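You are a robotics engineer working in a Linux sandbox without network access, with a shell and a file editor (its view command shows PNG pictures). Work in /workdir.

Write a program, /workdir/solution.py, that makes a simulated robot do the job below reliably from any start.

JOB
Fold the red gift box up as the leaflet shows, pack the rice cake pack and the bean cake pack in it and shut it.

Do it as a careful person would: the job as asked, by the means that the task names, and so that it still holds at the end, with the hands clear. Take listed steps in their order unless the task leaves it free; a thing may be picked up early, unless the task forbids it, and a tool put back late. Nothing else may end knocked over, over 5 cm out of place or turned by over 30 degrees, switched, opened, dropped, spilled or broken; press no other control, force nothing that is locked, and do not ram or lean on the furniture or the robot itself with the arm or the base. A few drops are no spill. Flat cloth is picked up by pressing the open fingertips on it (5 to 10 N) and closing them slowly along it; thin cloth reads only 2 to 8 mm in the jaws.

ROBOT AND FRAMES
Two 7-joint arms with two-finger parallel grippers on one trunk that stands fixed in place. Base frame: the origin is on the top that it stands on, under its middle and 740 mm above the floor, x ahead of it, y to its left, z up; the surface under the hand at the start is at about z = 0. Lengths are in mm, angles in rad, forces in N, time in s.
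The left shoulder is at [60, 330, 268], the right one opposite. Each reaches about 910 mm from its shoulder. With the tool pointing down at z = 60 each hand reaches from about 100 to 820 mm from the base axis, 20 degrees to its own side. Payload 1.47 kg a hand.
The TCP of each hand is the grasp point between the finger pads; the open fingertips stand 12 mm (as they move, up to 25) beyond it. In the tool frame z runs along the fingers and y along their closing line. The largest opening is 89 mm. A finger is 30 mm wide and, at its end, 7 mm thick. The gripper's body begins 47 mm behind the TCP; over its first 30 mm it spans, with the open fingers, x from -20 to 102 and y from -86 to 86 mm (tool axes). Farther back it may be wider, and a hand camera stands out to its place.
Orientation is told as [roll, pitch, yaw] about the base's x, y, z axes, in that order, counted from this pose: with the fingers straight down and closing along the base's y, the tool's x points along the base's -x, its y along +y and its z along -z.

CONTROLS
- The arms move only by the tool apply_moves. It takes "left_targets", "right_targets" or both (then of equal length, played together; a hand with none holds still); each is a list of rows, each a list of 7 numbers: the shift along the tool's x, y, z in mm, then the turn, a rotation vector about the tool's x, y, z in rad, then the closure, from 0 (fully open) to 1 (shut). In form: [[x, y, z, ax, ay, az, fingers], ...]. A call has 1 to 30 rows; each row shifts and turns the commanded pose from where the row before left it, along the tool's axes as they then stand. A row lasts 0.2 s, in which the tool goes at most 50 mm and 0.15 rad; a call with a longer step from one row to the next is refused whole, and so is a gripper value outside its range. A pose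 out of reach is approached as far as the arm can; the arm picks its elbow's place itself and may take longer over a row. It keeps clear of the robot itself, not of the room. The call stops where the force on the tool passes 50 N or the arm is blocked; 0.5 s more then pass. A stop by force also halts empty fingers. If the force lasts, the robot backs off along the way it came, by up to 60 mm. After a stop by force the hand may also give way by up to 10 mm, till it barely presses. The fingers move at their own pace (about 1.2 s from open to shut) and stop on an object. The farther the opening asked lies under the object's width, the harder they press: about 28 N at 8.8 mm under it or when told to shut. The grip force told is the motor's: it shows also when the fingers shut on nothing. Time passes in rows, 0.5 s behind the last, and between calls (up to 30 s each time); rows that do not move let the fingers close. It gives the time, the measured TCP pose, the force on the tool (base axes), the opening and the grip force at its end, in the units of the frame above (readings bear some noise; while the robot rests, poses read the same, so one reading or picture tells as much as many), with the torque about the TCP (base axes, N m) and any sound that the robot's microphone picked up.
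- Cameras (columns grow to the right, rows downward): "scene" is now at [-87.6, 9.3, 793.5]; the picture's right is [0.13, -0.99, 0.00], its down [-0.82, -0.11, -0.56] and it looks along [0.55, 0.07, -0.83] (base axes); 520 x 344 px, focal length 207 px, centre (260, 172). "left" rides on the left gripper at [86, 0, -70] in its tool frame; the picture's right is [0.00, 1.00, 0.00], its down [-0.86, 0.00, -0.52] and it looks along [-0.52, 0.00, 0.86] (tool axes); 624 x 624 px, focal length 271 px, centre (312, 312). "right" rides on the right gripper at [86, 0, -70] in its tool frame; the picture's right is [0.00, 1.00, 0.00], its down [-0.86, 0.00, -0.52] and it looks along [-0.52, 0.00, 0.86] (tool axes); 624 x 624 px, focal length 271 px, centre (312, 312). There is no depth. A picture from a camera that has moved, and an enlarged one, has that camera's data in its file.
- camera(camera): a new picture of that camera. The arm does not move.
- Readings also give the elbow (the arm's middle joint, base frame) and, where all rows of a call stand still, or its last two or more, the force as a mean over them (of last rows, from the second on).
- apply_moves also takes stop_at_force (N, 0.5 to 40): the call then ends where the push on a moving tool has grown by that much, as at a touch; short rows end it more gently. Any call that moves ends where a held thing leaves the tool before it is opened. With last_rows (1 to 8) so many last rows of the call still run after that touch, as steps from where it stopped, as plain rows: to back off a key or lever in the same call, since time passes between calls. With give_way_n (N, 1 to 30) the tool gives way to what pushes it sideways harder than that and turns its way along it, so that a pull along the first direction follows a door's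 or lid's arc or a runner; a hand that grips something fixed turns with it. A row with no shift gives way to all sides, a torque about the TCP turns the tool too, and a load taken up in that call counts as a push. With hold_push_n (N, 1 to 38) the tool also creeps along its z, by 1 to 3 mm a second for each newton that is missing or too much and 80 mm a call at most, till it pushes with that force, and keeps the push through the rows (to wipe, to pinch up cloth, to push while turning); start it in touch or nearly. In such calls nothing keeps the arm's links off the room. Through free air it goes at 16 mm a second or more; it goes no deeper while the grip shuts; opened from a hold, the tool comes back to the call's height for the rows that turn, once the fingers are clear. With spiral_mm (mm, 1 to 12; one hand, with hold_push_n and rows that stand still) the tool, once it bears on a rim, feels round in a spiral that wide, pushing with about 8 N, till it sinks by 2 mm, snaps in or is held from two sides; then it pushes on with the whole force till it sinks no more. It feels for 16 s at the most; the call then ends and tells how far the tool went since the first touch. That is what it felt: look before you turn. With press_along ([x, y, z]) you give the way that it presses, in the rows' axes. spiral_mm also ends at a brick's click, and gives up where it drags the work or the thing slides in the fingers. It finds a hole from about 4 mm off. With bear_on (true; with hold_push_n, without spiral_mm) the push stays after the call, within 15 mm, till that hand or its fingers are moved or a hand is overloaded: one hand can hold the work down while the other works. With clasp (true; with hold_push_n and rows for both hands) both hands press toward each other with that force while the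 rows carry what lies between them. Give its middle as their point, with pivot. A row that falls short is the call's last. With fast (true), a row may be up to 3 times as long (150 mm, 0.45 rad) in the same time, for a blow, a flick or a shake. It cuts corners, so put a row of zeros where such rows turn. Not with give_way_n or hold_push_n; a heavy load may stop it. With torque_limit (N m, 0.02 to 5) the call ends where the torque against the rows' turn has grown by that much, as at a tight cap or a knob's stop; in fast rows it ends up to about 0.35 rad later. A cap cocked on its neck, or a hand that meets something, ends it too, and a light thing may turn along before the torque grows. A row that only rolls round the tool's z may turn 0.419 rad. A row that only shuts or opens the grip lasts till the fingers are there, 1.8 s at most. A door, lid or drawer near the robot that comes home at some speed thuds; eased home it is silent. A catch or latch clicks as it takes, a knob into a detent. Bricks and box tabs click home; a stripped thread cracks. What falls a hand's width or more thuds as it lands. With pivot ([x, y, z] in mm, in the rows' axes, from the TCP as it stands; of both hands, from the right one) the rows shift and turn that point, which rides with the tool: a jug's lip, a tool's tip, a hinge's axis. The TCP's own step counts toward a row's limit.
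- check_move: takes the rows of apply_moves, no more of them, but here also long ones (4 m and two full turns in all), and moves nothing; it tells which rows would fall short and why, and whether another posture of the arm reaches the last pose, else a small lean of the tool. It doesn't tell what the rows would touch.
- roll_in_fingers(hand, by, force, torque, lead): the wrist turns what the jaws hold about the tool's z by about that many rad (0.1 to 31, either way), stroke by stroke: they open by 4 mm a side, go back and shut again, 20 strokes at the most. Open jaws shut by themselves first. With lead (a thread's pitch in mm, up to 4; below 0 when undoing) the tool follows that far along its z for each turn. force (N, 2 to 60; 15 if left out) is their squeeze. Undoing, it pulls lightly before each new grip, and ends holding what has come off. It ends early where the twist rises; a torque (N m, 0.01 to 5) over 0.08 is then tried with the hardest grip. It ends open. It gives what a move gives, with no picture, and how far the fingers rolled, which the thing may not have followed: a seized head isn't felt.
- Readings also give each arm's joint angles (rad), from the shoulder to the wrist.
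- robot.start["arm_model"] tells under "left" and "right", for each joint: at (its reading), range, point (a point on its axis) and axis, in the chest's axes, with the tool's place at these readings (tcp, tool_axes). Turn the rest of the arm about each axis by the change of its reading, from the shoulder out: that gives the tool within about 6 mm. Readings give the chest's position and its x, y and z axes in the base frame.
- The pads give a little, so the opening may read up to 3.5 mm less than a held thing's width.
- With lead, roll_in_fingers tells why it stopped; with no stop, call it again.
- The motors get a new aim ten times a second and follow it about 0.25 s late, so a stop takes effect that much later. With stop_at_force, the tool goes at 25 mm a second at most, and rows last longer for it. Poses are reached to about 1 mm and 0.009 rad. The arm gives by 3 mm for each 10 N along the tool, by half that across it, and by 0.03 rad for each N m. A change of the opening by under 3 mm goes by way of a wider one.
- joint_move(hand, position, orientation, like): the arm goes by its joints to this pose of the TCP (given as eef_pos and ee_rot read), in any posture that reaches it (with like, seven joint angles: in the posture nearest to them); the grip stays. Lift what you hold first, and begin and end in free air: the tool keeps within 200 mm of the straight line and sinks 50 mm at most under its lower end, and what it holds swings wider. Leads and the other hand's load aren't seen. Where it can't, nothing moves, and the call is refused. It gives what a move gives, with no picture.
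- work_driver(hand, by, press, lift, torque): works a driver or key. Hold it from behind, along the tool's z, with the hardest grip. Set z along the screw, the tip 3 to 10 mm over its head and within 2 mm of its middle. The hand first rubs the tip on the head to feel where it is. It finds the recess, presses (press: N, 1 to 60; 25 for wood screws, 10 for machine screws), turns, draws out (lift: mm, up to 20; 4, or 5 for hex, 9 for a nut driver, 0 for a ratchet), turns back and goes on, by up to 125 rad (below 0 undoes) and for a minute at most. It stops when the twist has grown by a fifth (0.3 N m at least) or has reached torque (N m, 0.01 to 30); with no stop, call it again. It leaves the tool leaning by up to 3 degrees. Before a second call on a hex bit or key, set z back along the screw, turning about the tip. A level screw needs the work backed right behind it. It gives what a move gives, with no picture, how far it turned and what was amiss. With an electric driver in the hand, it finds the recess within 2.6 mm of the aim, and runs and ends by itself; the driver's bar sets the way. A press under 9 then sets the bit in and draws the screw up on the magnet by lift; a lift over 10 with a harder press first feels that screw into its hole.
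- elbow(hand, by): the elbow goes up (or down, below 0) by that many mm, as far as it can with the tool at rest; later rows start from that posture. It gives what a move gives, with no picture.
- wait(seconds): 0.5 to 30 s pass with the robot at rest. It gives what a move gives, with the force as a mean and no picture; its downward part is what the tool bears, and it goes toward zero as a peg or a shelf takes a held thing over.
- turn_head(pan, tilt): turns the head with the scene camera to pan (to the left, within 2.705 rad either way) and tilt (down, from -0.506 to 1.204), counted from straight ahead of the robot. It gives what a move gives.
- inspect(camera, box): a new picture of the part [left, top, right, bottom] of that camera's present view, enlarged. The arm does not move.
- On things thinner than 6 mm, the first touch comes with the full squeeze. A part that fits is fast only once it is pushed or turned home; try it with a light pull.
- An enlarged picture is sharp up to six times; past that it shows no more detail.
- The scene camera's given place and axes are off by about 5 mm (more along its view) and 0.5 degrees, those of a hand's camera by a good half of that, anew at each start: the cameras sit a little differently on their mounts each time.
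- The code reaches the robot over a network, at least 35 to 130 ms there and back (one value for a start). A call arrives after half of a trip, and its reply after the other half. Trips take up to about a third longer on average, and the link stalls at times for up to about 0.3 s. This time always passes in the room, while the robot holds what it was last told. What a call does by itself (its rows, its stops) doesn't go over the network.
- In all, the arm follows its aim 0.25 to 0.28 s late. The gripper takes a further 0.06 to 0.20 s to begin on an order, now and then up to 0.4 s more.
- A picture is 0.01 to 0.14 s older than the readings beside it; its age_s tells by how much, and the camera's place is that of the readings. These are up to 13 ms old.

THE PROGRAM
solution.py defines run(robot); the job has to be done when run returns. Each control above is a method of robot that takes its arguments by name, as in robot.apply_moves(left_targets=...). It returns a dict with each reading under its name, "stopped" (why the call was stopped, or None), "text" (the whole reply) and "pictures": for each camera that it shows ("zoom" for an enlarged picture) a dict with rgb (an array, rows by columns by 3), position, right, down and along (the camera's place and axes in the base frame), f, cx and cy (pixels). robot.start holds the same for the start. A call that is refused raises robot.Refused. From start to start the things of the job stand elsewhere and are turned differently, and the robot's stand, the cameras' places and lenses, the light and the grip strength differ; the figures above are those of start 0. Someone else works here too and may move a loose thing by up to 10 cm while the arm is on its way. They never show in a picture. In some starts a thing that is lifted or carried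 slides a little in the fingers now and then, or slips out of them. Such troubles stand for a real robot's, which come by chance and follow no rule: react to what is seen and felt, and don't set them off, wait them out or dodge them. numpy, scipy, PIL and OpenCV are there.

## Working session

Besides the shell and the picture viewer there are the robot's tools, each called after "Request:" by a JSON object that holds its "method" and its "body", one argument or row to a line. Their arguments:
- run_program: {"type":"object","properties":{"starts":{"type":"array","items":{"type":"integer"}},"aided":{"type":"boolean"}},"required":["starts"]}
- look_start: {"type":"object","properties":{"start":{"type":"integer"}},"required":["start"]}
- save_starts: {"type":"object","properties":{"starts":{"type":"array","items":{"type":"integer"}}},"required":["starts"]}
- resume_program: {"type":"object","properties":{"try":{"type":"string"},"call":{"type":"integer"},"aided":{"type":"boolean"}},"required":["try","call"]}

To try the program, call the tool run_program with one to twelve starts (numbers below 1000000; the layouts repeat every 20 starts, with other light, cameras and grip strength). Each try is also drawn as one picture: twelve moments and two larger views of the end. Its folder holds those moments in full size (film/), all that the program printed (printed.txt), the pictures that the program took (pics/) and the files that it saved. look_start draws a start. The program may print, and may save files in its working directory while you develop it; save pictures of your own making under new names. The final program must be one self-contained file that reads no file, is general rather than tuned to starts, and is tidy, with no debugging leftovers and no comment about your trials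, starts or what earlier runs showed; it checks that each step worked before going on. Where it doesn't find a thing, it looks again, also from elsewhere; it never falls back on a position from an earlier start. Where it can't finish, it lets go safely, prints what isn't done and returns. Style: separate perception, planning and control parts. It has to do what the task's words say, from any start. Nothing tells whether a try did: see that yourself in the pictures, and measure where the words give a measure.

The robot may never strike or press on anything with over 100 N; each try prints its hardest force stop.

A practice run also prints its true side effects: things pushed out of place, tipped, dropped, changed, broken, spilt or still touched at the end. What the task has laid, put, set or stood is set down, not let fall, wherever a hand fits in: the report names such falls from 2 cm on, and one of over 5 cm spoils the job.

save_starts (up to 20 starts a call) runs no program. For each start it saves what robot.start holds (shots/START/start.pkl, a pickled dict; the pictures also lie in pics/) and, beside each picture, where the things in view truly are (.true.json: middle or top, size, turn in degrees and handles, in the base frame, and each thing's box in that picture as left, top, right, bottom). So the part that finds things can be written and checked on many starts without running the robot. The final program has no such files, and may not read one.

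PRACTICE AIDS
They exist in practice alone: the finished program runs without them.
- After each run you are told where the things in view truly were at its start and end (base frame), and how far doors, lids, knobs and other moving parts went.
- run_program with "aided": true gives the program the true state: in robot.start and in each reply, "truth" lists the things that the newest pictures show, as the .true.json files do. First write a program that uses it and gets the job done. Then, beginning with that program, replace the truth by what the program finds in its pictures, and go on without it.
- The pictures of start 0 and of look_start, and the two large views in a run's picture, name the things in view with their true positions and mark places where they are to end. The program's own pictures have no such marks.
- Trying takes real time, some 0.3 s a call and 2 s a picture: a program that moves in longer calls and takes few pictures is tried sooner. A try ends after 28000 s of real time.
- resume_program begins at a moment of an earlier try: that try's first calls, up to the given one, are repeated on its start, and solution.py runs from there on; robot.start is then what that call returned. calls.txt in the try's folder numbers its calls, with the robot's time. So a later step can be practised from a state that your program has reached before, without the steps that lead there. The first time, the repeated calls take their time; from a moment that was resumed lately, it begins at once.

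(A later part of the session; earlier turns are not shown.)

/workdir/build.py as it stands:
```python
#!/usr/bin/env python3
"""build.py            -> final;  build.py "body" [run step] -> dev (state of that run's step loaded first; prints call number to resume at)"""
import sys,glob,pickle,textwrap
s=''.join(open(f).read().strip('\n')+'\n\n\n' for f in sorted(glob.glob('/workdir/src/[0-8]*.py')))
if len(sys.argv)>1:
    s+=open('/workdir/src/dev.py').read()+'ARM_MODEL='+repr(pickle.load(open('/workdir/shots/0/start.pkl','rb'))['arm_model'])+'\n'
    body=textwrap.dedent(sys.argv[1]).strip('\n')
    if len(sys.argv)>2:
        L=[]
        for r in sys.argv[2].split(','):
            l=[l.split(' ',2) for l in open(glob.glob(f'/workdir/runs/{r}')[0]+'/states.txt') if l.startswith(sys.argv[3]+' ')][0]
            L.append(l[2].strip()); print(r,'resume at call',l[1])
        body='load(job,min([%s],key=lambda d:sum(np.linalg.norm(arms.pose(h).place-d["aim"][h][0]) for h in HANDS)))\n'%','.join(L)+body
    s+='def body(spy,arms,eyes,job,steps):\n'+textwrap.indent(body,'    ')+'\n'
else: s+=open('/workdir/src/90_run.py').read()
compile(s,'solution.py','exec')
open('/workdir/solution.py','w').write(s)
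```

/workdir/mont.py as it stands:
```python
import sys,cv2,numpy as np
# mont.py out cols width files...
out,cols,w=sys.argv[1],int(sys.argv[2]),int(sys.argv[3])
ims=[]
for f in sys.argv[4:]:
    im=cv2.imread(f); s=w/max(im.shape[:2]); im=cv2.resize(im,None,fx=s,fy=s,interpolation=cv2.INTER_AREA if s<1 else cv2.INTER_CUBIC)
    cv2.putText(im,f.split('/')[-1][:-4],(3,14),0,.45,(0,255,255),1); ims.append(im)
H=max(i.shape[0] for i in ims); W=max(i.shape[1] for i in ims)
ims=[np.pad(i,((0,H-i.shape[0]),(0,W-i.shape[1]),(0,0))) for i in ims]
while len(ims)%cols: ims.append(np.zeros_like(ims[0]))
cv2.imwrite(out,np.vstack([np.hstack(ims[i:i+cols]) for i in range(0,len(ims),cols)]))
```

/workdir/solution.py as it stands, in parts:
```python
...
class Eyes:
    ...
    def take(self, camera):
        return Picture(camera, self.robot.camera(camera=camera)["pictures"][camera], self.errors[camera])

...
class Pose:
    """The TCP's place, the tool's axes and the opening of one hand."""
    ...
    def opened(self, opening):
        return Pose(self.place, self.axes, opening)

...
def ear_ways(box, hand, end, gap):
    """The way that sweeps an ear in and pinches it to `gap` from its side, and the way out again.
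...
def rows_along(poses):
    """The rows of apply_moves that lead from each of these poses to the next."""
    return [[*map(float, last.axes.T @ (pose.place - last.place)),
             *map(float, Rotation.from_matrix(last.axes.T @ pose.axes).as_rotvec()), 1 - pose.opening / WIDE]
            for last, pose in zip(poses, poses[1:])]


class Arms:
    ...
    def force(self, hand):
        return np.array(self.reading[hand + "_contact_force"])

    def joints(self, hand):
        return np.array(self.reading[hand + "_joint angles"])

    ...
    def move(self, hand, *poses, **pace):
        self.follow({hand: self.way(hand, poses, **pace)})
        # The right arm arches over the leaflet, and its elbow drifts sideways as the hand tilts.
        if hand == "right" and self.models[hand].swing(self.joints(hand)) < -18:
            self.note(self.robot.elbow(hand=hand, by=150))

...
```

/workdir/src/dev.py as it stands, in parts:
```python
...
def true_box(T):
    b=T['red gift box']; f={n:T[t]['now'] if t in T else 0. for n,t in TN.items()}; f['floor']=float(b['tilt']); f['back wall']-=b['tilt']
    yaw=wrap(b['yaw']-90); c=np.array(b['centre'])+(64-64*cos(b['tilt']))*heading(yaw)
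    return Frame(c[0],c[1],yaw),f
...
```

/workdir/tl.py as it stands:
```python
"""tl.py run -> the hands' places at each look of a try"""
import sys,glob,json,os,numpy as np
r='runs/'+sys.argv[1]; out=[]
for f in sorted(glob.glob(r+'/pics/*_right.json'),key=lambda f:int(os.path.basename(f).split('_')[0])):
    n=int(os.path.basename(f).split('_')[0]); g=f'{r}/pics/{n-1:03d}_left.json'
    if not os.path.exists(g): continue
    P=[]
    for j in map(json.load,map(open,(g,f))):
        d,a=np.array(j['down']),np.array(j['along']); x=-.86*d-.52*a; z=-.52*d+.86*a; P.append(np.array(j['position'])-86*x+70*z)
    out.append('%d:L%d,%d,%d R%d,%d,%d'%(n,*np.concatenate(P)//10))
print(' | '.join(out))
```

View /workdir/runs/065_start159/film.png

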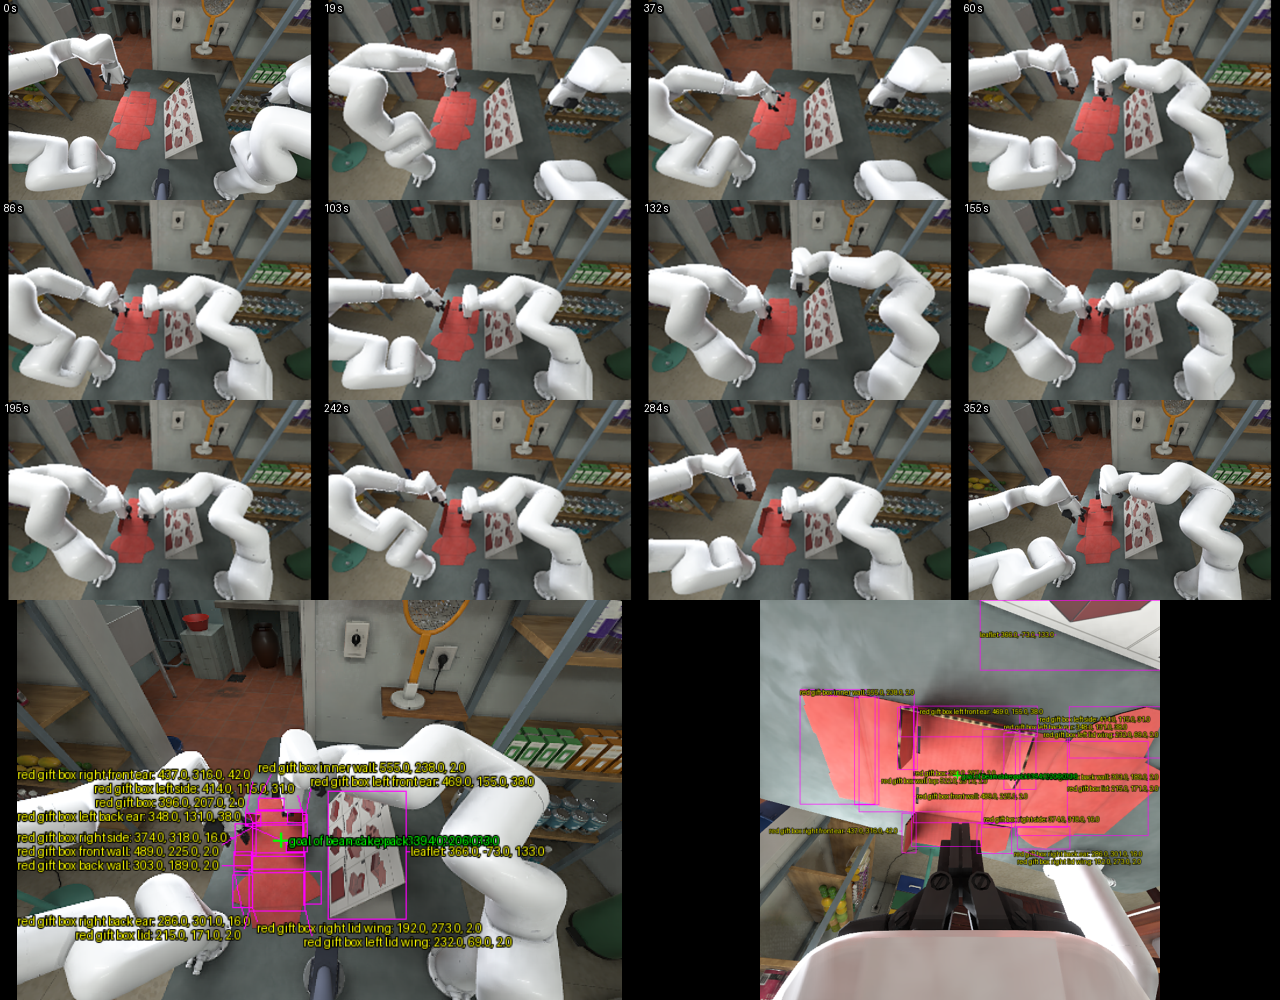

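```bash
cd /workdir && python3 tl.py 065_start159 | tr '|' '\n' | tail -22 | tr '\n' '|'; echo; python3 tl.py 065_start179 | tr '|' '\n' | sed -n 14,26p | tr '\n' '|'; echo; ls runs/065_start159 runs/065_start159/film; grep -n "def ear_ways" -A32 src/50_folds.py; cat src/60_control.py src/45_reach.py
```

```text
 144:L38,27,2 R40,10,15 | 163:L38,27,2 R40,10,12 | 169:L38,27,2 R52,11,10 | 178:L38,27,2 R49,15,11 | 184:L38,27,2 R29,9,10 | 193:L38,27,2 R31,13,11 | 203:L38,31,14 R45,8,22 | 212:L37,29,15 R45,8,22 | 219:L40,36,22 R39,16,15 | 234:L48,34,10 R39,16,2 | 243:L46,31,11 R39,16,2 | 252:L26,32,10 R39,16,2 | 259:L26,32,15 R39,16,15 | 265:L40,36,22 R39,16,15 | 279:L26,32,10 R39,16,2 | 285:L26,32,15 R39,16,15 | 291:L40,36,22 R39,16,15 | 308:L26,32,10 R39,16,2 | 315:L26,32,15 R39,16,15 | 321:L40,36,22 R39,16,15 | 334:L26,32,10 R39,16,2 | 343:L29,29,11 R39,16,2|
 185:L37,28,2 R48,15,11 | 191:L37,28,2 R28,8,10 | 200:L37,28,2 R30,12,11 | 210:L36,31,15 R44,8,22 | 218:L37,29,15 R44,8,22 | 226:L40,36,22 R38,15,15 | 241:L48,34,10 R38,15,2 | 250:L45,30,11 R39,15,2 | 255:L26,31,10 R39,15,2 | 265:L28,28,11 R39,15,2 | 275:L40,36,22 R36,11,14 | 284:L53,21,14 R36,11,4 | 304:L41,29,8 R36,11,4 |
runs/065_start159:
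calls.txt
film
film.png
pics
printed.txt
solution.py

runs/065_start159/film:
00_0s.png
01_19s.png
02_37s.png
03_60s.png
04_86s.png
05_103s.png
06_132s.png
07_155s.png
08_195s.png
09_242s.png
10_284s.png
11_352s.png
60:def ear_ways(box, hand, end, gap):
61-    """The way that sweeps an ear in and pinches it to `gap` from its side, and the way out again.
62-
63-    end: 1 for the front ear, -1 for the back ear. The ear is pushed low, or its side would give instead.
64-    """
65-    side = SIGN[hand]
66-
67-    def at(beyond, inside, opening=0.0, z=18.0, lean=12.0):
68-        tip = (end * (EAR_HINGE + beyond + 15), side * (HALF_WIDTH - inside), z)
69-        off_shoulder = 20 * np.clip(beyond / 40, 0, 1) if (hand, end) == ("left", -1) else 0
70-        return hand_pose(box, tip, 0, opening, (off_shoulder, side * lean), pad=-side * V)
71-    return ([at(40, -32), at(40, 12), at(27, 31), at(10, 40), at(10, 41, 25), at(10, 42, 50), at(8, 42, 50),
72-             at(-28, 38, 46), at(-40, 29, 36, lean=8), at(-40, 24, 26, lean=3), at(-40, gap, gap + 2, lean=3)],
73-            [at(-38, 29, 36, lean=8), at(-28, 38, 46), at(14, 42, 50), at(14, 30, 50, z=95)])
74-
75-
76-def inner_wall(wall=0.0, v=-10.0):
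77-    """The inner wall and the wall top as one panel, at the end of a front wall that is folded by `wall`."""
78-    panel = Panel("front wall", (129, v), (1, 0), [(189.8, 0)])
79-    panel.hinge = folded_point("front wall", {"front wall": wall}, panel.hinge)
80-    return panel
81-
82-
83-def across_corner(box, corner, slant, opening, lean):
84-    """The fingers turned by `slant` from the front wall. corner: that of the inner pad which is nearest to it."""
85-    across = heading(slant)
86-    return hand_pose(box, corner + 15 * heading(slant + 90), slant + 90, opening, lean * across, pad=-across)
87-
88-
89-def raising_strokes(box, is_rolled):
90-    """The poses and the pace of each stroke that raises the front wall: by its far edge, unless that is rolled in."""
91-    def pushing(wall, bend):
92-        panel, angle = inner_wall(wall, 42 * wall / 90), wall + bend

# ======================================================================================
# Control
# ======================================================================================

FINGERS_DOWN = np.diag([-1.0, 1.0, -1.0])


def rows_along(poses):
    """The rows of apply_moves that lead from each of these poses to the next."""
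    return [[*map(float, last.axes.T @ (pose.place - last.place)),
             *map(float, Rotation.from_matrix(last.axes.T @ pose.axes).as_rotvec()), 1 - pose.opening / WIDE]
            for last, pose in zip(poses, poses[1:])]


class Arms:
    """Drives both hands through absolute poses and keeps the newest readings."""

    def __init__(self, robot):
        self.robot, self.reading = robot, robot.start
        chest = np.array(robot.start["chest position"])
        self.models = {hand: ArmModel(robot.start["arm_model"][hand], chest) for hand in HANDS}
        self.aim = {hand: self.pose(hand) for hand in HANDS}
        self.clicked, self.carrying, self.bearing = False, None, None

    def pose(self, hand):
        axes = Rotation.from_euler("xyz", self.reading[hand + "_ee_rot"]).as_matrix() @ FINGERS_DOWN
        return Pose(self.reading[hand + "_eef_pos"], axes, np.clip(self.reading[hand + "_opening"], 0, WIDE))

    def force(self, hand):
        return np.array(self.reading[hand + "_contact_force"])

    def joints(self, hand):
        return np.array(self.reading[hand + "_joint angles"])

    def grips(self, hand):
        """Whether something keeps the fingers from closing as far as they were told."""
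        return self.pose(hand).opening > self.aim[hand].opening + 1.5

    def note(self, reading):
        self.reading = reading
        self.clicked |= "click" in reading["text"]

    def take_stop(self):
        """After a stop, both hands go on from where they are."""
        self.aim = {hand: self.pose(hand).opened(self.aim[hand].opening) for hand in HANDS}

    def wait(self, seconds):
        self.note(self.robot.wait(seconds=seconds))

    def way(self, hand, poses, stride=40.0, twist=0.14):
        """The poses row by row on straight lines through these, by at most stride and twist a row."""
        way, last = [], self.aim[hand]
        for pose in poses:
            shift = pose.place - last.place
            swing = Rotation.from_matrix(last.axes.T @ pose.axes).as_rotvec()
            count = max(1, int(np.ceil(max(np.linalg.norm(shift) / stride, np.linalg.norm(swing) / twist))))
            way += [Pose(last.place + share * shift, last.axes @ Rotation.from_rotvec(share * swing).as_matrix(),
                         pose.opening) for share in np.arange(1, count + 1) / count]
            last = pose
        return way

    def follow(self, ways, **guard):
        """Plays the ways of one or both hands together."""
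        while any(ways.values()):
            count = min(30, max(map(len, ways.values())))
            rows = {hand + "_targets": rows_along([self.aim[hand]] + (way + way[-1:] * count)[:count])
                    for hand, way in ways.items() if way}
            if ways.get(self.bearing):
                self.bearing = None
            self.note(self.robot.apply_moves(**rows, **guard))
            stop = self.reading["stopped"] or ("out of reach" if "out of reach" in self.reading["text"] else "")
            row = re.search(r"in row (\d+)", stop)
            done = int(row.group(1)) if row else count
            for hand, way in ways.items():
                self.aim[hand] = ([self.aim[hand]] + way[:done])[-1]
            ways = {hand: ways.get(hand, [])[done:] for hand in HANDS}
            if stop:
                meant = self.aim
                self.take_stop()
                if stop == "out of reach":
                    raise OutOfReach("a pose is out of reach")
                if self.carrying or "left the tool" not in stop:
                    raise Unfinished(f"a move was cut short: {stop}")
                # Card that only touched both fingers counts as held, and its going is no loss.
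                self.follow({hand: self.way(hand, [meant[hand]], stride=6) for hand in HANDS if hand != self.bearing})

    def move(self, hand, *poses, **pace):
        self.follow({hand: self.way(hand, poses, **pace)})
        # The right arm arches over the leaflet, and its elbow drifts sideways as the hand tilts.
        if hand == "right" and self.models[hand].swing(self.joints(hand)) < -18:
            self.note(self.robot.elbow(hand=hand, by=150))

    def press(self, hand, push, slack=3.0):
        """Edges on until the hand pushes with about this force, and by at most `slack` across it."""
        way = unit(push)
        for _ in range(14):
            error = push + self.force(hand)
            missing = error @ way
            across = error - missing * way
            if missing < 1.5 and np.linalg.norm(across) < slack:
                return
            ahead = np.clip(missing / 3.6, 0.8, 2.5) if missing > 1 else 0
            self.move(hand, self.aim[hand].moved(ahead * way + 0.2 * across))
        if missing > 4:
            raise Unfinished(f"the {hand} hand met nothing to press on")

    def bear(self, hand, push):
        """Has the hand keep up this push until it is moved again."""
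        aim = self.aim[hand]
        self.note(self.robot.apply_moves(**{hand + "_targets": rows_along([aim] * 3)}, bear_on=True,
                                         hold_push_n=float(np.linalg.norm(push)),
                                         press_along=(unit(push) @ aim.axes).tolist()))
        self.bearing = hand

    def lower(self, hand, depth):
        """Goes down by at most `depth`, until the hand or its load touches."""
        way = self.way(hand, [self.aim[hand].moved(-depth * UP)], stride=max(4.0, depth / 29))
        self.note(self.robot.apply_moves(**{hand + "_targets": rows_along([self.aim[hand]] + way)}, stop_at_force=3))
        self.aim[hand] = way[-1]
        if self.reading["stopped"]:
            self.take_stop()

    def grip(self, hand, opening):
        self.move(hand, self.aim[hand].opened(opening))

    def swing_to(self, hand, pose, swing):
        """Goes to a pose in free air by the joints, which also sets the elbow's place."""
        model, opening = self.models[hand], self.aim[hand].opening
        legs = model.legs(self.joints(hand), model.posture(pose, swing))
        stops = [Pose(places[7], axes, opening) for places, axes in map(model.forward, legs[:-1])]
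        for angles, stop in zip(legs, stops + [pose.opened(opening)]):
            try:
                self.joint_move(hand, stop, angles)
            except self.robot.Refused:
                # On a straight line instead, feeling the way, and turning the same way round as the joints would.
                halfway = model.forward((self.joints(hand) + angles) / 2)[1]
                way = self.way(hand, [Pose((self.aim[hand].place + stop.place) / 2, halfway, opening), stop])
                self.follow({hand: way}, stop_at_force=8)

    def joint_move(self, hand, pose, angles):
        rotation = Rotation.from_matrix(pose.axes @ FINGERS_DOWN).as_euler("xyz")
        self.note(self.robot.joint_move(hand=hand, position=pose.place.tolist(),
                                        orientation=rotation.tolist(), like=angles.tolist()))
        self.aim[hand] = pose
        if self.reading["stopped"]:
            self.take_stop()
            raise Unfinished(f"a move was cut short: {self.reading['stopped']}")

# ======================================================================================
# Planning: reach
# ======================================================================================

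LONGEST, UPPER_ARM, FOREARM = 636.0, 297.7, 351.2
OVER_RIDGE, WELL_OVER_RIDGE = 75.0, 94.0


def to_wrist(hand, place, fingers):
    """The line from the shoulder to the wrist, for one or many places of the TCP and directions of the fingers."""
    back = SHOULDERS[hand] - place + 247 * fingers
    return 76 * unit(back - np.sum(back * fingers, axis=-1, keepdims=True) * fingers) - back


def stretch(hand, pose):
    """How far the wrist is from the shoulder."""
    return np.linalg.norm(to_wrist(hand, pose.place, pose.axes[:, 2]))


def within_reach(hand, pose):
    """A pose in free air, drawn level towards the shoulder if it is too far away."""
    arm = to_wrist(hand, pose.place, pose.axes[:, 2])
    return pose.moved(-max(0.0, np.hypot(*arm[:2]) - np.sqrt(LONGEST ** 2 - arm[2] ** 2)) * heading(bearing(arm)))


def over_ridge(hand, place, fingers, room):
    """How far the middle line of the arm, with its elbow up, stays from the leaflet's top edge."""
    arm = to_wrist(hand, place, fingers)
    length, line = np.linalg.norm(arm, axis=-1, keepdims=True), unit(arm)
    along = np.minimum((UPPER_ARM ** 2 + length ** 2 - FOREARM ** 2) / (2 * length), UPPER_ARM)
    elbow = along * line + np.sqrt(UPPER_ARM ** 2 - along ** 2) * unit(UP - line[..., 2:] * line)
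    points = SHOULDERS[hand] + np.array(between([0 * arm, elbow, arm], 12))
    return np.hypot(room.from_ridge(points), points[..., 2] - LEAFLET_TOP[2]).min(axis=0)


def can_reach(hand, pose, room, spare=0.0):
    return (stretch(hand, pose) < LONGEST - spare
            and over_ridge(hand, pose.place, pose.axes[:, 2], room) > OVER_RIDGE + spare / 3)


def leaflet_gate(room, first, last, height):
    """The pose that takes a hand over the leaflet between these two, or None if they are on one side of it."""
    behind, before = sorted((room.ridge.local(pose.place) for pose in (first, last)), key=lambda place: place[1])
    if behind[1] < 80 < before[1]:
        return hand_pose(room.ridge, ((2 * behind[0] + before[0]) / 3, 110, height), 0)
    return None
```

```bash
cd /workdir && cat src/40_arm.py; cat lg.sh; cat src/dev.py | head -100
```

```text
# ======================================================================================
# Planning: the arms
# ======================================================================================

WIDE = 89.0
SHOULDERS = {"left": vec(60, 330, 267), "right": vec(60, -330, 267)}


def finger_reach(opening):
    """How far the fingertips stand beyond the TCP; they swing on links."""
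    return np.sqrt(55.0 ** 2 - (opening / 2 - 9) ** 2) - 29.9


class Pose:
    """The TCP's place, the tool's axes and the opening of one hand."""

    def __init__(self, place, axes, opening):
        self.place, self.axes, self.opening = np.asarray(place, float), axes, float(opening)

    def moved(self, shift):
        return Pose(self.place + shift, self.axes, self.opening)

    def opened(self, opening):
        return Pose(self.place, self.axes, opening)

    def tip(self, towards=None):
        """The middle between the fingertips, or the pad's edge on the side `towards`."""
        side = 0 if towards is None else np.sign(self.axes[:, 1] @ towards)
        return self.place + self.axes @ vec(0, side * self.opening / 2, finger_reach(self.opening))


def hand_pose(frame, tip, camera, opening=0.0, lean=(0, 0), pad=None):
    """The pose that has the fingertips at `tip`, all given in `frame`.

    camera: the bearing of the hand's camera from the fingers. lean: how far the hand leans
    towards u and v. pad: the side of the finger whose pad's edge is meant, if not the middle.
    """
    axes = turn(UP, camera) @ np.diag([1.0, -1.0, -1.0])
    amount = np.hypot(lean[0], lean[1])
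    if amount > 0:
        axes = turn(vec(-lean[1], lean[0], 0), amount) @ axes
    pose = Pose(np.zeros(3), frame.axes @ axes, opening)
    return pose.moved(frame.world(tip) - pose.tip(None if pad is None else frame.axes @ pad))


def touch_pose(frame, point, normal, camera, lean=(0, 0)):
    """The pose in which the shut fingers just touch a face at `point`."""
    pose, normal = hand_pose(frame, point, camera, 0, lean), frame.axes @ normal
    return pose.moved(np.abs(normal @ pose.axes[:, :2]) @ (13.5, 5.5) * normal)


class ArmModel:
    """Forward and inverse kinematics of one arm."""

    def __init__(self, model, chest):
        self.rest = np.array(model["at"])
        # Clear of the joints' ends, and with the wrist not flipped over.
        self.low = np.maximum(np.array(model["range"])[:, 0] + 0.05, (-9, -9, -9, -9, -2, 0.05, -9))
        self.high = np.minimum(np.array(model["range"])[:, 1] - 0.05, (9, 9, 9, 9, 2, 9, 9))
        self.points = np.array(model["point"] + [model["tcp"]]) + chest
        self.joint_axes = unit(np.array(model["axis"]))
        self.tool_axes = np.array(model["tool_axes"]).T

    def forward(self, angles):
        """The places of the seven joints and the TCP, and the tool's axes."""
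        rotation, places = np.eye(3), [self.points[0]]
        for i, change in enumerate(angles - self.rest):
            rotation = rotation @ cv2.Rodrigues(self.joint_axes[i] * change)[0]
            places.append(places[-1] + rotation @ (self.points[i + 1] - self.points[i]))
        return np.array(places), rotation @ self.tool_axes

    def solve(self, pose, seed, wishes):
        """Joint angles for `pose` that keep `wishes(angles, places)` small, and how badly they miss."""
        def misses(angles):
            places, axes = self.forward(angles)
            return np.concatenate([places[7] - pose.place, 200 * (axes - pose.axes).ravel(), wishes(angles, places)])
        seed = np.clip(seed, self.low + 0.01, self.high - 0.01)
        fit = least_squares(misses, seed, bounds=(self.low, self.high), max_nfev=60, ftol=1e-4)
        return fit.x, fit.cost

    def posture(self, pose, swing):
        """Joint angles for `pose` with the elbow swung about `swing` to the left, and little twist in the arm."""
        line = unit(pose.place - 247 * pose.axes[:, 2] - self.points[0])
        left = unit(np.cross(UP, line))
        wanted = cos(swing) * np.cross(line, left) + sin(swing) * left

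        def wishes(angles, places):
            elbow = places[3] - places[0]
            return np.append(30 * (unit(elbow - (elbow @ line) * line) - wanted), (8 * angles[2], 2 * angles[4]))
        upright = vec(0, 0, 0, 2.2, 0, 1.0, 0)
        upright[0] = np.radians(wrap(bearing(line) - bearing(self.forward(upright)[0][5] - self.points[0])))
        seeds = [upright + (swing / 50, -abs(swing) / 80, -swing / 50, 0, 0, 0, roll) for roll in (-1.5, 1.5)]
        return min((self.solve(pose, seed, wishes) for seed in seeds), key=lambda fit: fit[1])[0]

    def swing(self, angles):
        """How far the elbow is swung to the left of upright."""
        places = self.forward(angles)[0] - self.points[0]
        left = unit(np.cross(UP, places[5]))
        return np.degrees(np.arctan2(places[3] @ left, places[3] @ np.cross(unit(places[5]), left)))

    def legs(self, first, last, splits=3):
        """Postures up to `last` such that the tool neither sinks nor strays between them."""
        middle = (first + last) / 2
        (a, a_axes), (b, b_axes), (m, m_axes) = (self.forward(angles) for angles in (first, last, middle))
        place, down = (a[7] + b[7]) / 2, unit(a_axes[:, 2] + b_axes[:, 2])
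        if not splits or (place[2] - m[7, 2] < 10 and np.linalg.norm(place - m[7]) < 45):
            return [last]
        axes = Rotation.from_rotvec(np.cross(m_axes[:, 2], down)).as_matrix() @ m_axes
        between, _ = self.solve(Pose(place, axes, 0), middle, lambda angles, _: 3 * (angles - middle))
        return self.legs(first, between, splits - 1) + self.legs(between, last, splits - 1)


#!/bin/bash
# lg.sh run from to [pattern] [width]
awk -v a=$2 -v b=$3 '$1+0>0{n=$1} n>=a && n<=b' runs/$1/log.txt | grep -E "${4:-.}" | sed -E 's/stopped in row/STOP/; s/\((left|right) hand\)//; s/; the commanded.*//; s/ share / /; s/stops so far: [0-9]+, the hardest at [0-9]+ N//; s/hardest press of base, trunk or arm so far: /HP/' | ([ -z "$K" ] && sed -E 's/(rice|bean)=[^ ]*//g' || cat) | cut -c1-${5:-130}

# ---------------- dev harness
import pickle
np.set_printoptions(suppress=True,linewidth=200,precision=1)
NM={'left side':'sR','right side':'sL','left front ear':'feR','right front ear':'feL','left back ear':'beR','right back ear':'beL','front wall':'fw','wall top':'wt','inner wall':'iw','back wall':'bw','lid':'lid','left lid wing':'wR','right lid wing':'wL','lid flap':'fl'}
class Spy:
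    def __init__(s,robot):
        s.r=robot; s.n=0; s.T={}; s.last={}; s.Refused=robot.Refused; s.log=open('log.txt','w'); s.pics=[]
        s.start=robot.start; s.take(robot.start)
        if 'arm_model' not in s.start or 'left_eef_pos' not in s.start:
            s.start=dict(s.wait(seconds=.5)); s.start['arm_model']=ARM_MODEL
    def take(s,r):
        for t in r.get('truth') or []: s.T[t['name']]=t
    def state(s):
        d={NM[n[13:]]:int(round(t['now'])) for n,t in s.T.items() if n[13:] in NM}
        b=s.T.get('red gift box')
        if b: d['box']='%d,%d,%d,y%d,t%d'%(*b['centre'],b['yaw']-90,b['tilt'])
        for n in('rice','bean','leaflet','bamboo board'):
            b=s.T.get(n+' cake pack') or s.T.get(n)
            if b: d[n]='%d,%d,%d,y%d,t%d'%(*b['centre'],b['yaw'],b['tilt'])
        return d
    def arm(s,r,h):
        m=ArmModel(ARM_MODEL[h],vec(0,0,268)); a=np.array(r[h+'_joint angles']); o='e%d'%m.swing(a); l=s.T.get('leaflet')
        if l and h=='right':
            P=m.forward(a)[0]; pts=np.concatenate([np.linspace(P[i],P[j],20) for i,j in((0,3),(3,5),(5,6),(6,7))])
            q=Frame(*l['centre'][:2],l['yaw']).local(pts)-[0,52,265]; q[:,0]=np.maximum(abs(q[:,0])-210,0); c=np.linalg.norm(q,axis=1)
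            o+=' c%d%s'%(c.min(),'ufww'[c.argmin()//20])
        return o
    def say(s,*a): print(*a,file=s.log,flush=True)
    def __getattr__(s,name):
        def f(**kw):
            import sys
            try: r=getattr(s.r,name)(**kw)
            except s.Refused as e: s.say('REFUSED',name,e,kw.get('position')); raise
            s.n+=1; s.take(r)
            fr=sys._getframe(1); st=[]
            while fr and fr.f_code.co_name!='run':
                st.append(fr.f_code.co_name); fr=fr.f_back
            st=[x for x in st if x not in('move','follow','wait','grip','swing_to','<listcomp>')]
            h=kw.get('hand') or ('left' if 'left_targets' in kw else 'right' if 'right_targets' in kw else s.__dict__.get('h','left')); s.h=h
            d=s.state(); ch=' '.join(f'{k}={v}' for k,v in d.items() if s.last.get(k,0)!=v); s.last=d
            if 'time' in r:
                ex=[l[:230] for l in r['text'].split('\n') if not l.startswith(('time','left_','right_','chest','head','left joints','right joints'))]
                s.say(s.n,'%.0f'%r['time'],st[0] if st else '',h[0].upper(),'%d,%d,%d'%tuple(np.round(r[h+'_eef_pos'])),'w%.0f'%r[h+'_opening'],'F%d,%d,%d'%tuple(np.round(r[h+'_contact_force'])),'o%d'%r[OTHER[h]+'_contact_force'][2],s.arm(r,h),ch,*ex)
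            else:
                ch and s.say(s.n,name,kw.get('camera'),ch)
                for p in r['pictures'].values():
                    q=dict(p); q['rgb']=cv2.imencode('.jpg',p['rgb'],[1,97,cv2.IMWRITE_JPEG_SAMPLING_FACTOR,cv2.IMWRITE_JPEG_SAMPLING_FACTOR_444])[1]
                    with open('pics.pkl','ab') as o: pickle.dump(dict(n=s.n,cam=kw.get('camera'),pic=q,truth=dict(s.T),meta=s.__dict__.get('meta'),stack=st,reading=s.__dict__.get('rd')),o)
            if 'time' in r: s.rd={k:v for k,v in r.items() if k not in('pictures','truth','text')}
            return r
        return f
TN={n:'red gift box '+(n.replace('left','#').replace('right','left').replace('#','right').replace('wing','lid wing').replace('flap','lid flap')) for n in PANELS if n!='floor'}
def true_box(T):
    b=T['red gift box']; f={n:T[t]['now'] if t in T else 0. for n,t in TN.items()}; f['floor']=float(b['tilt']); f['back wall']-=b['tilt']
    yaw=wrap(b['yaw']-90); c=np.array(b['centre'])+(64-64*cos(b['tilt']))*heading(yaw)
    return Frame(c[0],c[1],yaw),f
class DevEyes(Eyes):
    def find_box(s,box,folds,changed=(),reach=112):
        s.robot.meta=dict(box=(*box.origin[:2],box.yaw),folds=dict(folds),changed=changed,errors=dict(s.errors),unsure=dict(s.unsure))
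        r=Eyes.find_box(s,box,folds,changed,reach); o='LOOK '
        if r and 'red gift box' in s.robot.T:
            tb,tf=true_box(s.robot.T); o+='err %.1f,%.1f,%.1f '%(*tb.local(r[0].origin)[:2],wrap(r[0].yaw-tb.yaw))+' '.join('%s %.0f/%.0f'%(n,r[1][n],tf[n]) for n in changed)
        elif r: o+='%.1f,%.1f,%.1f '%(*r[0].origin[:2],r[0].yaw)+' '.join('%s %.0f'%(n,r[1][n]) for n in changed)
        s.robot.say(o,'share %.2f'%LAST[0],'' if r else 'NOT SEEN'); return r
    def find_pack(s,name,near,reach,bottom,hand=None):
        s.robot.meta=dict(name=name,near=(*near.origin[:2],near.yaw),reach=reach,bottom=bottom(near),errors=dict(s.errors))
        r=Eyes.find_pack(s,name,near,reach,bottom,hand); t=s.robot.T.get(name+' cake pack')
        s.robot.say('PACK',name,hand,'NOT SEEN' if not r else 'err %.0f,%.0f,%.0f'%(*(r.origin[:2]-t['centre'][:2]),wrap(r.yaw-t['yaw'],180)) if t else '%.0f,%.0f,%.0f'%(*r.origin[:2],r.yaw),'sure %.2f'%LAST[0]); return r
    def calibrate(s,pictures,box):
        r=Eyes.calibrate(s,pictures,box); s.robot.say('CALIB',r,np.round(100*np.array(LAST[:len(pictures)])),*s.errors.values()); return r
LAST=[0]
def _keep(f,k):
    def g(*a): r=f(*a); LAST.insert(0,k(r)); return r
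    return g
share_seen=_keep(share_seen,lambda r:r); see_pack=_keep(see_pack,lambda r:r[1])
def run(robot):
    spy=Spy(robot); arms=Arms(spy); eyes=DevEyes(spy); job=Job(arms,eyes); notes=[]
    def note(e,*a): Exception.__init__(e,*a); notes.append('%d:%s'%(spy.n,str(e)[-60:])); spy.say('TROUBLE',e)
    Unfinished.__init__=note
    def steps(first=0,last=8):
        for i,(n,f) in list(enumerate(job.steps()))[first:last]:
            spy.say('STEP',i,spy.n,n)
            if job.box: print(i,spy.n,repr(dump(job)),file=open('states.txt','a'),flush=True)
            f()
    try:
        body(spy,arms,eyes,job,steps); print('DONE',end=' ')
    except (Unfinished,robot.Refused) as e:
        print('FAILED',end=' '); spy.say('FAILED',e); job.back_off()
    print(spy.n,*notes[:4])
def dump(job):
    F=lambda f:[float(x) for x in(*f.origin[:2],f.yaw)]
    return dict(box=F(job.box),place=F(job.place),room=[F(f) for f in(job.room.leaflet,job.room.board,job.room.edge)],folds={k:float(v) for k,v in job.folds.items()},errors={k:v.tolist() for k,v in job.eyes.errors.items()},
      aim={h:(p.place.tolist(),p.axes.tolist(),p.opening) for h,p in job.arms.aim.items()},holding=job.holding and (job.holding[0],[ON_FLOOR,ON_LID,ON_RIM].index(job.holding[1])),packed=list(job.packed))
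def load(job,d):
    job.box=Frame(*d['box']); job.place=Frame(*d.get('place',d['box'])); job.room=Room(*[Frame(*f) for f in d['room']]); job.folds=d['folds']; job.eyes.errors={k:np.array(v) for k,v in d['errors'].items()}; job.eyes.unsure=dict.fromkeys(CAMERAS,.1)
    job.arms.aim={h:Pose(p,np.array(a),o) for h,(p,a,o) in d['aim'].items()}; job.holding=d['holding'] and (d['holding'][0],[ON_FLOOR,ON_LID,ON_RIM][d['holding'][1]]); job.packed=d['packed']; job.eyes.scene=job.eyes.take('scene')
```

```bash
cd /workdir && ls runs/065_start159/pics | grep png | sed -n '60,90p' | tr '\n' ' '; python3 mont.py v/m.png 3 420 runs/065_start159/pics/{250_*,251_*,252_*,257_*,258_*,259_*}.png; ./build.py "steps(0,3)"
```

```text
192_left.png 193_right.png 201_zoom.png 202_left.png 203_right.png 210_zoom.png 211_left.png 212_right.png 217_zoom.png 218_left.png 219_right.png 232_zoom.png 233_left.png 234_right.png 241_zoom.png 242_left.png 243_right.png 250_zoom.png 251_left.png 252_right.png 257_zoom.png 258_left.png 259_right.png 263_zoom.png 264_left.png 265_right.png 277_zoom.png 278_left.png 279_right.png 283_zoom.png 284_left.png 
```

View /workdir/v/m.png

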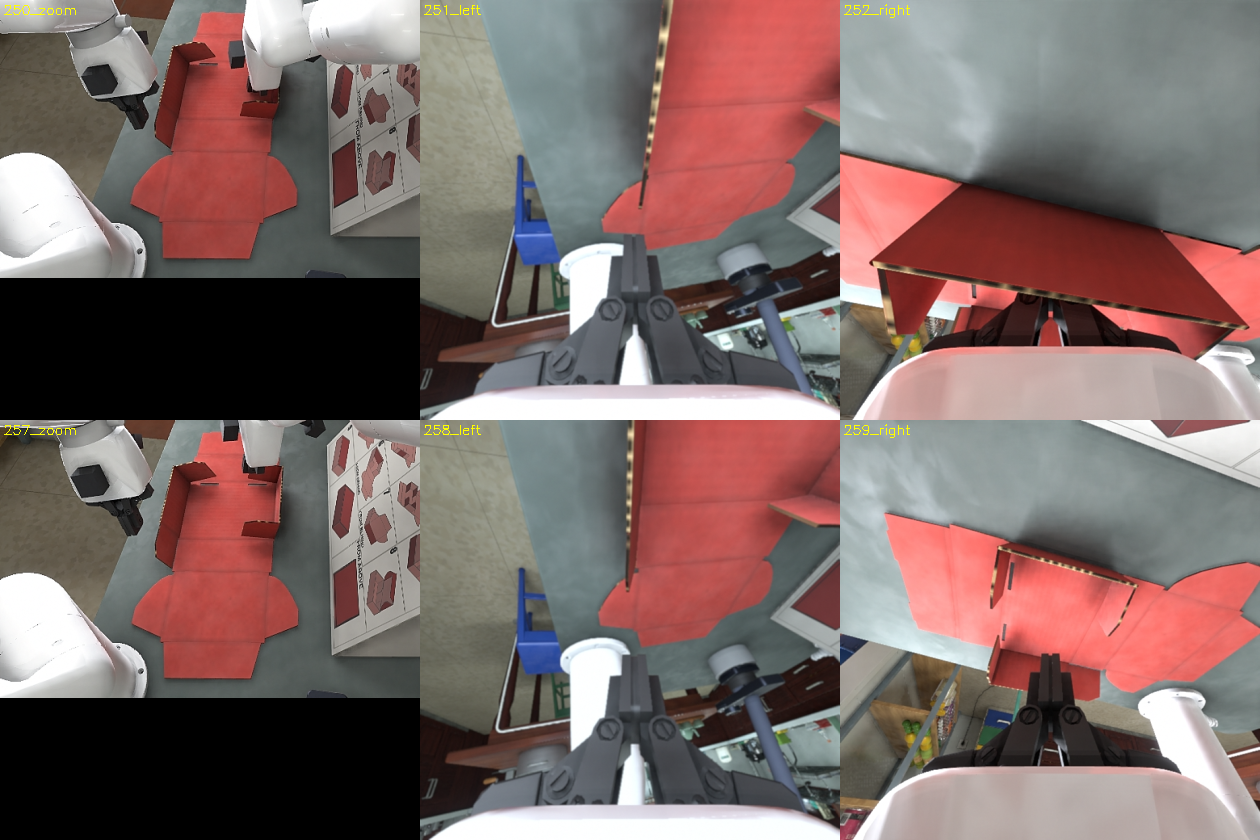

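Request:
{"method": "run_program", "body": {
  "starts": [159,179],
  "aided": true
}}

```text
start 159: the program ran to its end; ended at 287 s after 231 calls; force stops 0; side effects: gift is still touched; picture: runs/066_start159/film.png
truly, at the start (base frame, mm): red gift box middle [472.0, 247.0, 2.0], turned 92.0 degrees; rice cake pack middle [767.0, 24.0, 17.0], turned 154.0 degrees; red gift box inside top [470.0, 247.0, 3.0], turned 92.0 degrees; bean cake pack middle [722.0, -66.0, 17.0], turned 154.0 degrees; red gift box right back ear middle [378.0, 362.0, 2.0], turned to 0.0 degrees (shut 90.0, open 0.0); red gift box back wall middle [377.0, 245.0, 2.0], turned to -0.0 degrees (shut 90.0, open 0.0); red gift box right side middle [469.0, 365.0, 2.0], turned to -0.0 degrees (shut 90.0, open 0.0); red gift box right lid wing middle [282.0, 346.0, 2.0], turned to 0.0 degrees (shut 90.0, open 0.0); red gift box lid middle [288.0, 242.0, 2.0], turned to -0.0 degrees (shut 90.0, open 0.0); red gift box right front ear middle [559.0, 367.0, 2.0], turned to -0.0 degrees (shut 90.0, open 0.0); red gift box front wall middle [567.0, 250.0, 2.0], turned to -0.0 degrees (shut 90.0, open 0.0); red gift box left back ear middle [385.0, 128.0, 2.0], turned to 0.0 degrees (shut 90.0, open 0.0); red gift box left side middle [475.0, 130.0, 2.0], turned to -0.0 degrees (shut 90.0, open 0.0); red gift box wall top middle [600.0, 251.0, 2.0], turned to 0.0 degrees (shut 90.0, open 0.0); red gift box left lid wing middle [288.0, 138.0, 2.0], turned to 0.0 degrees (shut 90.0, open 0.0); red gift box inner wall middle [634.0, 252.0, 2.0], turned to 0.0 degrees (shut 90.0, open 0.0)
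truly, at the end (base frame, mm): red gift box middle [387.0, 216.0, 2.0], turned 97.0 degrees; rice cake pack middle [767.0, 24.0, 17.0], turned 154.0 degrees; red gift box inside top [385.0, 216.0, 3.0], turned 97.0 degrees; bean cake pack middle [722.0, -66.0, 17.0], turned 154.0 degrees; red gift box left side middle [397.0, 123.0, 31.0], turned to 77.0 degrees (shut 90.0, open 0.0); red gift box left front ear middle [456.0, 159.0, 38.0], turned to 87.2 degrees (shut 90.0, open 0.0); red gift box left back ear middle [333.0, 145.0, 38.0], turned to 88.8 degrees (shut 90.0, open 0.0); red gift box right back ear middle [319.0, 273.0, 38.0], turned to 89.3 degrees (shut 90.0, open 0.0); red gift box front wall middle [481.0, 227.0, 2.0], turned to 0.0 degrees (shut 90.0, open 0.0); red gift box back wall middle [292.0, 205.0, 2.0], turned to 0.1 degrees (shut 90.0, open 0.0); red gift box right side middle [376.0, 309.0, 31.0], turned to 77.1 degrees (shut 90.0, open 0.0); red gift box right front ear middle [439.0, 287.0, 38.0], turned to 90.2 degrees (shut 90.0, open 0.0); red gift box wall top middle [514.0, 231.0, 2.0], turned to -0.0 degrees (shut 90.0, open 0.0); red gift box right lid wing middle [189.0, 298.0, 2.0], turned to 0.1 degrees (shut 90.0, open 0.0); red gift box lid middle [203.0, 195.0, 2.0], turned to -0.1 degrees (shut 90.0, open 0.0); red gift box inner wall middle [548.0, 234.0, 2.0], turned to -0.0 degrees (shut 90.0, open 0.0)
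truly, parts that move: red gift box right back ear turns from 90 (shut) to 0 (open) degrees: 0 at the start, -3.6 to 158.7 on the way, 89.3 at the end; red gift box back wall turns from 90 (shut) to 0 (open) degrees: -0 at the start, -0 to 0.1 on the way, 0.1 at the end; red gift box right side turns from 90 (shut) to 0 (open) degrees: -0 at the start, -0 to 136.4 on the way, 77.1 at the end; red gift box right lid wing turns from 90 (shut) to 0 (open) degrees: 0 at the start, 0 to 0.1 on the way, 0.1 at the end; red gift box lid turns from 90 (shut) to 0 (open) degrees: -0 at the start, -0.1 to 0.1 on the way, -0.1 at the end; red gift box right front ear turns from 90 (shut) to 0 (open) degrees: -0 at the start, -3.6 to 161.1 on the way, 90.2 at the end; red gift box front wall turns from 90 (shut) to 0 (open) degrees: -0 at the start, -0 to -0 on the way, 0 at the end; red gift box left back ear turns from 90 (shut) to 0 (open) degrees: 0 at the start, -3.9 to 156.1 on the way, 88.8 at the end
DONE 231

start 179: the program ran to its end; ended at 285 s after 224 calls; force stops 0; side effects: gift is still touched; picture: runs/066_start179/film.png
truly, at the start (base frame, mm): red gift box middle [472.0, 248.0, 2.0], turned 92.0 degrees; rice cake pack middle [766.0, 24.0, 17.0], turned 154.0 degrees; red gift box inside top [470.0, 248.0, 3.0], turned 92.0 degrees; bean cake pack middle [722.0, -65.0, 17.0], turned 154.0 degrees; leaflet middle [368.0, -69.0, 133.0], turned -172.0 degrees; red gift box left side middle [475.0, 130.0, 2.0], turned to -0.0 degrees (shut 90.0, open 0.0); red gift box left back ear middle [385.0, 128.0, 2.0], turned to 0.0 degrees (shut 90.0, open 0.0); red gift box back wall middle [377.0, 245.0, 2.0], turned to -0.0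 degrees (shut 90.0, open 0.0); red gift box left front ear middle [565.0, 133.0, 2.0], turned to -0.0 degrees (shut 90.0, open 0.0); red gift box lid middle [288.0, 242.0, 2.0], turned to -0.0 degrees (shut 90.0, open 0.0); red gift box right back ear middle [378.0, 362.0, 2.0], turned to 0.0 degrees (shut 90.0, open 0.0); red gift box right side middle [468.0, 365.0, 2.0], turned to -0.0 degrees (shut 90.0, open 0.0); red gift box right lid wing middle [282.0, 346.0, 2.0], turned to 0.0 degrees (shut 90.0, open 0.0); red gift box left lid wing middle [288.0, 138.0, 2.0], turned to 0.0 degrees (shut 90.0, open 0.0); red gift box front wall middle [567.0, 250.0, 2.0], turned to -0.0 degrees (shut 90.0, open 0.0); bamboo board middle [744.0, -21.0, 6.0], turned 154.0 degrees
truly, at the end (base frame, mm): red gift box middle [382.0, 212.0, 2.0], turned 97.0 degrees; rice cake pack middle [766.0, 24.0, 17.0], turned 154.0 degrees; red gift box inside top [380.0, 212.0, 3.0], turned 97.0 degrees; bean cake pack middle [722.0, -65.0, 17.0], turned 154.0 degrees; red gift box left side middle [394.0, 120.0, 31.0], turned to 77.9 degrees (shut 90.0, open 0.0); red gift box left front ear middle [451.0, 156.0, 38.0], turned to 87.5 degrees (shut 90.0, open 0.0); red gift box left back ear middle [329.0, 141.0, 37.0], turned to 88.1 degrees (shut 90.0, open 0.0); red gift box right back ear middle [314.0, 268.0, 38.0], turned to 89.6 degrees (shut 90.0, open 0.0); red gift box front wall middle [476.0, 224.0, 2.0], turned to 0.0 degrees (shut 90.0, open 0.0); red gift box back wall middle [288.0, 200.0, 2.0], turned to 0.1 degrees (shut 90.0, open 0.0); red gift box right side middle [370.0, 305.0, 31.0], turned to 77.6 degrees (shut 90.0, open 0.0); red gift box right front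 ear middle [434.0, 283.0, 38.0], turned to 89.9 degrees (shut 90.0, open 0.0); red gift box wall top middle [510.0, 228.0, 2.0], turned to -0.0 degrees (shut 90.0, open 0.0); red gift box right lid wing middle [183.0, 292.0, 2.0], turned to 0.1 degrees (shut 90.0, open 0.0); red gift box lid middle [199.0, 189.0, 2.0], turned to -0.1 degrees (shut 90.0, open 0.0); red gift box inner wall middle [543.0, 232.0, 2.0], turned to -0.0 degrees (shut 90.0, open 0.0)
truly, parts that move: red gift box left side turns from 90 (shut) to 0 (open) degrees: -0 at the start, -0 to 137.1 on the way, 77.9 at the end; red gift box left back ear turns from 90 (shut) to 0 (open) degrees: 0 at the start, -4.7 to 158.1 on the way, 88.1 at the end; red gift box back wall turns from 90 (shut) to 0 (open) degrees: -0 at the start, -0 to 0.1 on the way, 0.1 at the end; red gift box left front ear turns from 90 (shut) to 0 (open) degrees: -0 at the start, -4.7 to 157.8 on the way, 87.5 at the end; red gift box lid turns from 90 (shut) to 0 (open) degrees: -0 at the start, -0.1 to -0 on the way, -0.1 at the end; red gift box right back ear turns from 90 (shut) to 0 (open) degrees: 0 at the start, -4.4 to 159.1 on the way, 89.6 at the end; red gift box right side turns from 90 (shut) to 0 (open) degrees: -0 at the start, -0 to 136.9 on the way, 77.6 at the end; red gift box right lid wing turns from 90 (shut) to 0 (open) degrees: 0 at the start, 0 to 0.1 on the way, 0.1 at the end
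DONE 224
```

```bash
cd /workdir && cat build.py; ./lg.sh 066_start159 215 231 . 150; cat > /tmp/body.txt <<'E'
eyes.take('scene'); eyes.take('left'); eyes.take('right')
box,f=true_box(spy.T)
(start,*sweep),_=ear_ways(box,'left',-1,16)
print('off',box.axes.T@(arms.aim['left'].place-start.place), np.degrees(arms.joints('left')))
start=Pose([*arms.aim['left'].place[:2],start.place[2]],arms.aim['left'].axes,0)
arms.aim['left']=arms.aim['left'].opened(0)
arms.move('left',start); print(np.degrees(arms.joints('left')), arms.force('left'))
way=arms.way('left',sweep,stride=9)
print(spy.r.check_move(left_targets=rows_along([start]+way[:30]))['text'][:400])
try: arms.move('left',*sweep,stride=9)
except Unfinished as e: print(arms.reading['text'][:900])
eyes.take('scene'); eyes.take('left')
E
./build.py "$(cat /tmp/body.txt)"; tail -15 solution.py
```

```text
#!/usr/bin/env python3
"""build.py            -> final;  build.py "body" [run step] -> dev (state of that run's step loaded first; prints call number to resume at)"""
import sys,glob,pickle,textwrap
s=''.join(open(f).read().strip('\n')+'\n\n\n' for f in sorted(glob.glob('/workdir/src/[0-8]*.py')))
if len(sys.argv)>1:
    s+=open('/workdir/src/dev.py').read()+'ARM_MODEL='+repr(pickle.load(open('/workdir/shots/0/start.pkl','rb'))['arm_model'])+'\n'
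    body=textwrap.dedent(sys.argv[1]).strip('\n')
    if len(sys.argv)>2:
        L=[]
        for r in sys.argv[2].split(','):
            l=[l.split(' ',2) for l in open(glob.glob(f'/workdir/runs/{r}')[0]+'/states.txt') if l.startswith(sys.argv[3]+' ')][0]
            L.append(l[2].strip()); print(r,'resume at call',l[1])
        body='load(job,min([%s],key=lambda d:sum(np.linalg.norm(arms.pose(h).place-d["aim"][h][0]) for h in HANDS)))\n'%','.join(L)+body
    s+='def body(spy,arms,eyes,job,steps):\n'+textwrap.indent(body,'    ')+'\n'
else: s+=open('/workdir/src/90_run.py').read()
compile(s,'solution.py','exec')
open('/workdir/solution.py','w').write(s)
216 268 joint_move L 442,313,111 w50 F0,0,0 o18 e-7 sL=73
217 269 joint_move L 417,315,111 w50 F0,0,0 o19 e-6 
218 270 joint_move L 366,318,110 w50 F0,0,0 o19 e-3 
219 272 joint_move L 266,326,108 w50 F0,0,0 o19 e30 
220 274 hover L 267,326,107 w0 F0,0,0 o17 e30 
LOOK err 1.1,0.1,-0.3  0.67 
224 276 sweep_in L 266,326,41 w0 F0,1,0 o18 e20 
225 281 sweep_in L 342,292,42 w19 F-1,0,-3 o18 e11 beL=159 sL=86 box=387,216,2,y6,t0
226 283 sweep_in L 342,292,42 w19 F1,0,-1 o18 e11 
227 285 sweep_in L 292,281,35 w50 F-1,0,0 o18 e20 beL=89 sL=77
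228 286 sweep_in L 289,292,114 w50 F0,0,0 o19 e32 box=387,216,2,y7,t0
LOOK err -0.0,0.3,-0.3 left back ear 88/89 0.58 
    job.arms.aim={h:Pose(p,np.array(a),o) for h,(p,a,o) in d['aim'].items()}; job.holding=d['holding'] and (d['holding'][0],[ON_FLOOR,ON_LID,ON_RIM][d['holding'][1]]); job.packed=d['packed']; job.eyes.scene=job.eyes.take('scene')
ARM_MODEL={'left': {'at': [1.40359, -0.93707, -0.73478, 2.17939, -0.57823, 1.72264, -2.32705], 'range': [[-3.05433, 3.05433], [-2.02458, 2.05949], [-3.05433, 3.05433], [-0.05236, 3.15905], [-3.05433, 3.05433], [-1.65806, 3.10669], [-3.05433, 3.05433]], 'point': [[60.0, 330.0, 0.0], [60.0, 330.0, 0.0], [20.7, 562.8, 173.5], [59.3, 545.9, 204.9], [315.8, 336.2, 321.1], [315.8, 336.2, 321.1], [368.1, 281.0, 224.2]], 'axis': [[0.0, 0.0, -1.0], [0.9861, 0.1664, 0.0], [0.1341, -0.7946, -0.5921], [0.6656, 0.5149, -0.5403], [-0.6791, 0.7182, -0.1521], [0.7266, 0.687, -0.0002], [-0.0005, 0.0007, 1.0]], 'slides': [False, False, False, False, False, False, False], 'tcp': [368.2, 280.8, 74.4], 'tool_axes': [[-1.0, -0.0012, -0.0005], [-0.0012, 1.0, -0.0007], [0.0005, -0.0007, -1.0]]}, 'right': {'at': [0.56514, 0.196, 0.16581, 1.71025, -0.03403, 1.23814, -2.40314], 'range': [[-3.05433, 3.05433], [-2.02458, 2.05949], [-3.05433, 3.05433], [-0.05236, 3.15905], [-3.05433, 3.05433], [-1.65806, 3.10669], [-3.05433, 3.05433]], 'point': [[60.0, -330.0, 0.0], [60.0, -330.0, 0.0], [108.2, -299.4, 287.4], [146.4, -264.9, 277.3], [406.2, -31.8, 238.7], [406.2, -31.8, 238.7], [462.4, 19.4, 141.7]], 'axis': [[0.0, 0.0, 1.0], [-0.5355, 0.8445, 0.0], [0.1644, 0.1043, 0.9809], [-0.6649, 0.7463, 0.0321], [0.6987, 0.6365, -0.3265], [-0.6735, 0.7392, 0.0], [0.0, 0.0, -1.0]], 'slides': [False, False, False, False, False, False, False], 'tcp': [462.4, 19.3, -8.1],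 'tool_axes': [[-1.0, -0.0004, 0.0], [-0.0004, 1.0, 0.0], [0.0, 0.0, -1.0]]}}
def body(spy,arms,eyes,job,steps):
    eyes.take('scene'); eyes.take('left'); eyes.take('right')
    box,f=true_box(spy.T)
    (start,*sweep),_=ear_ways(box,'left',-1,16)
    print('off',box.axes.T@(arms.aim['left'].place-start.place), np.degrees(arms.joints('left')))
    start=Pose([*arms.aim['left'].place[:2],start.place[2]],arms.aim['left'].axes,0)
    arms.aim['left']=arms.aim['left'].opened(0)
    arms.move('left',start); print(np.degrees(arms.joints('left')), arms.force('left'))
    way=arms.way('left',sweep,stride=9)
    print(spy.r.check_move(left_targets=rows_along([start]+way[:30]))['text'][:400])
    try: arms.move('left',*sweep,stride=9)
    except Unfinished as e: print(arms.reading['text'][:900])
    eyes.take('scene'); eyes.take('left')
```

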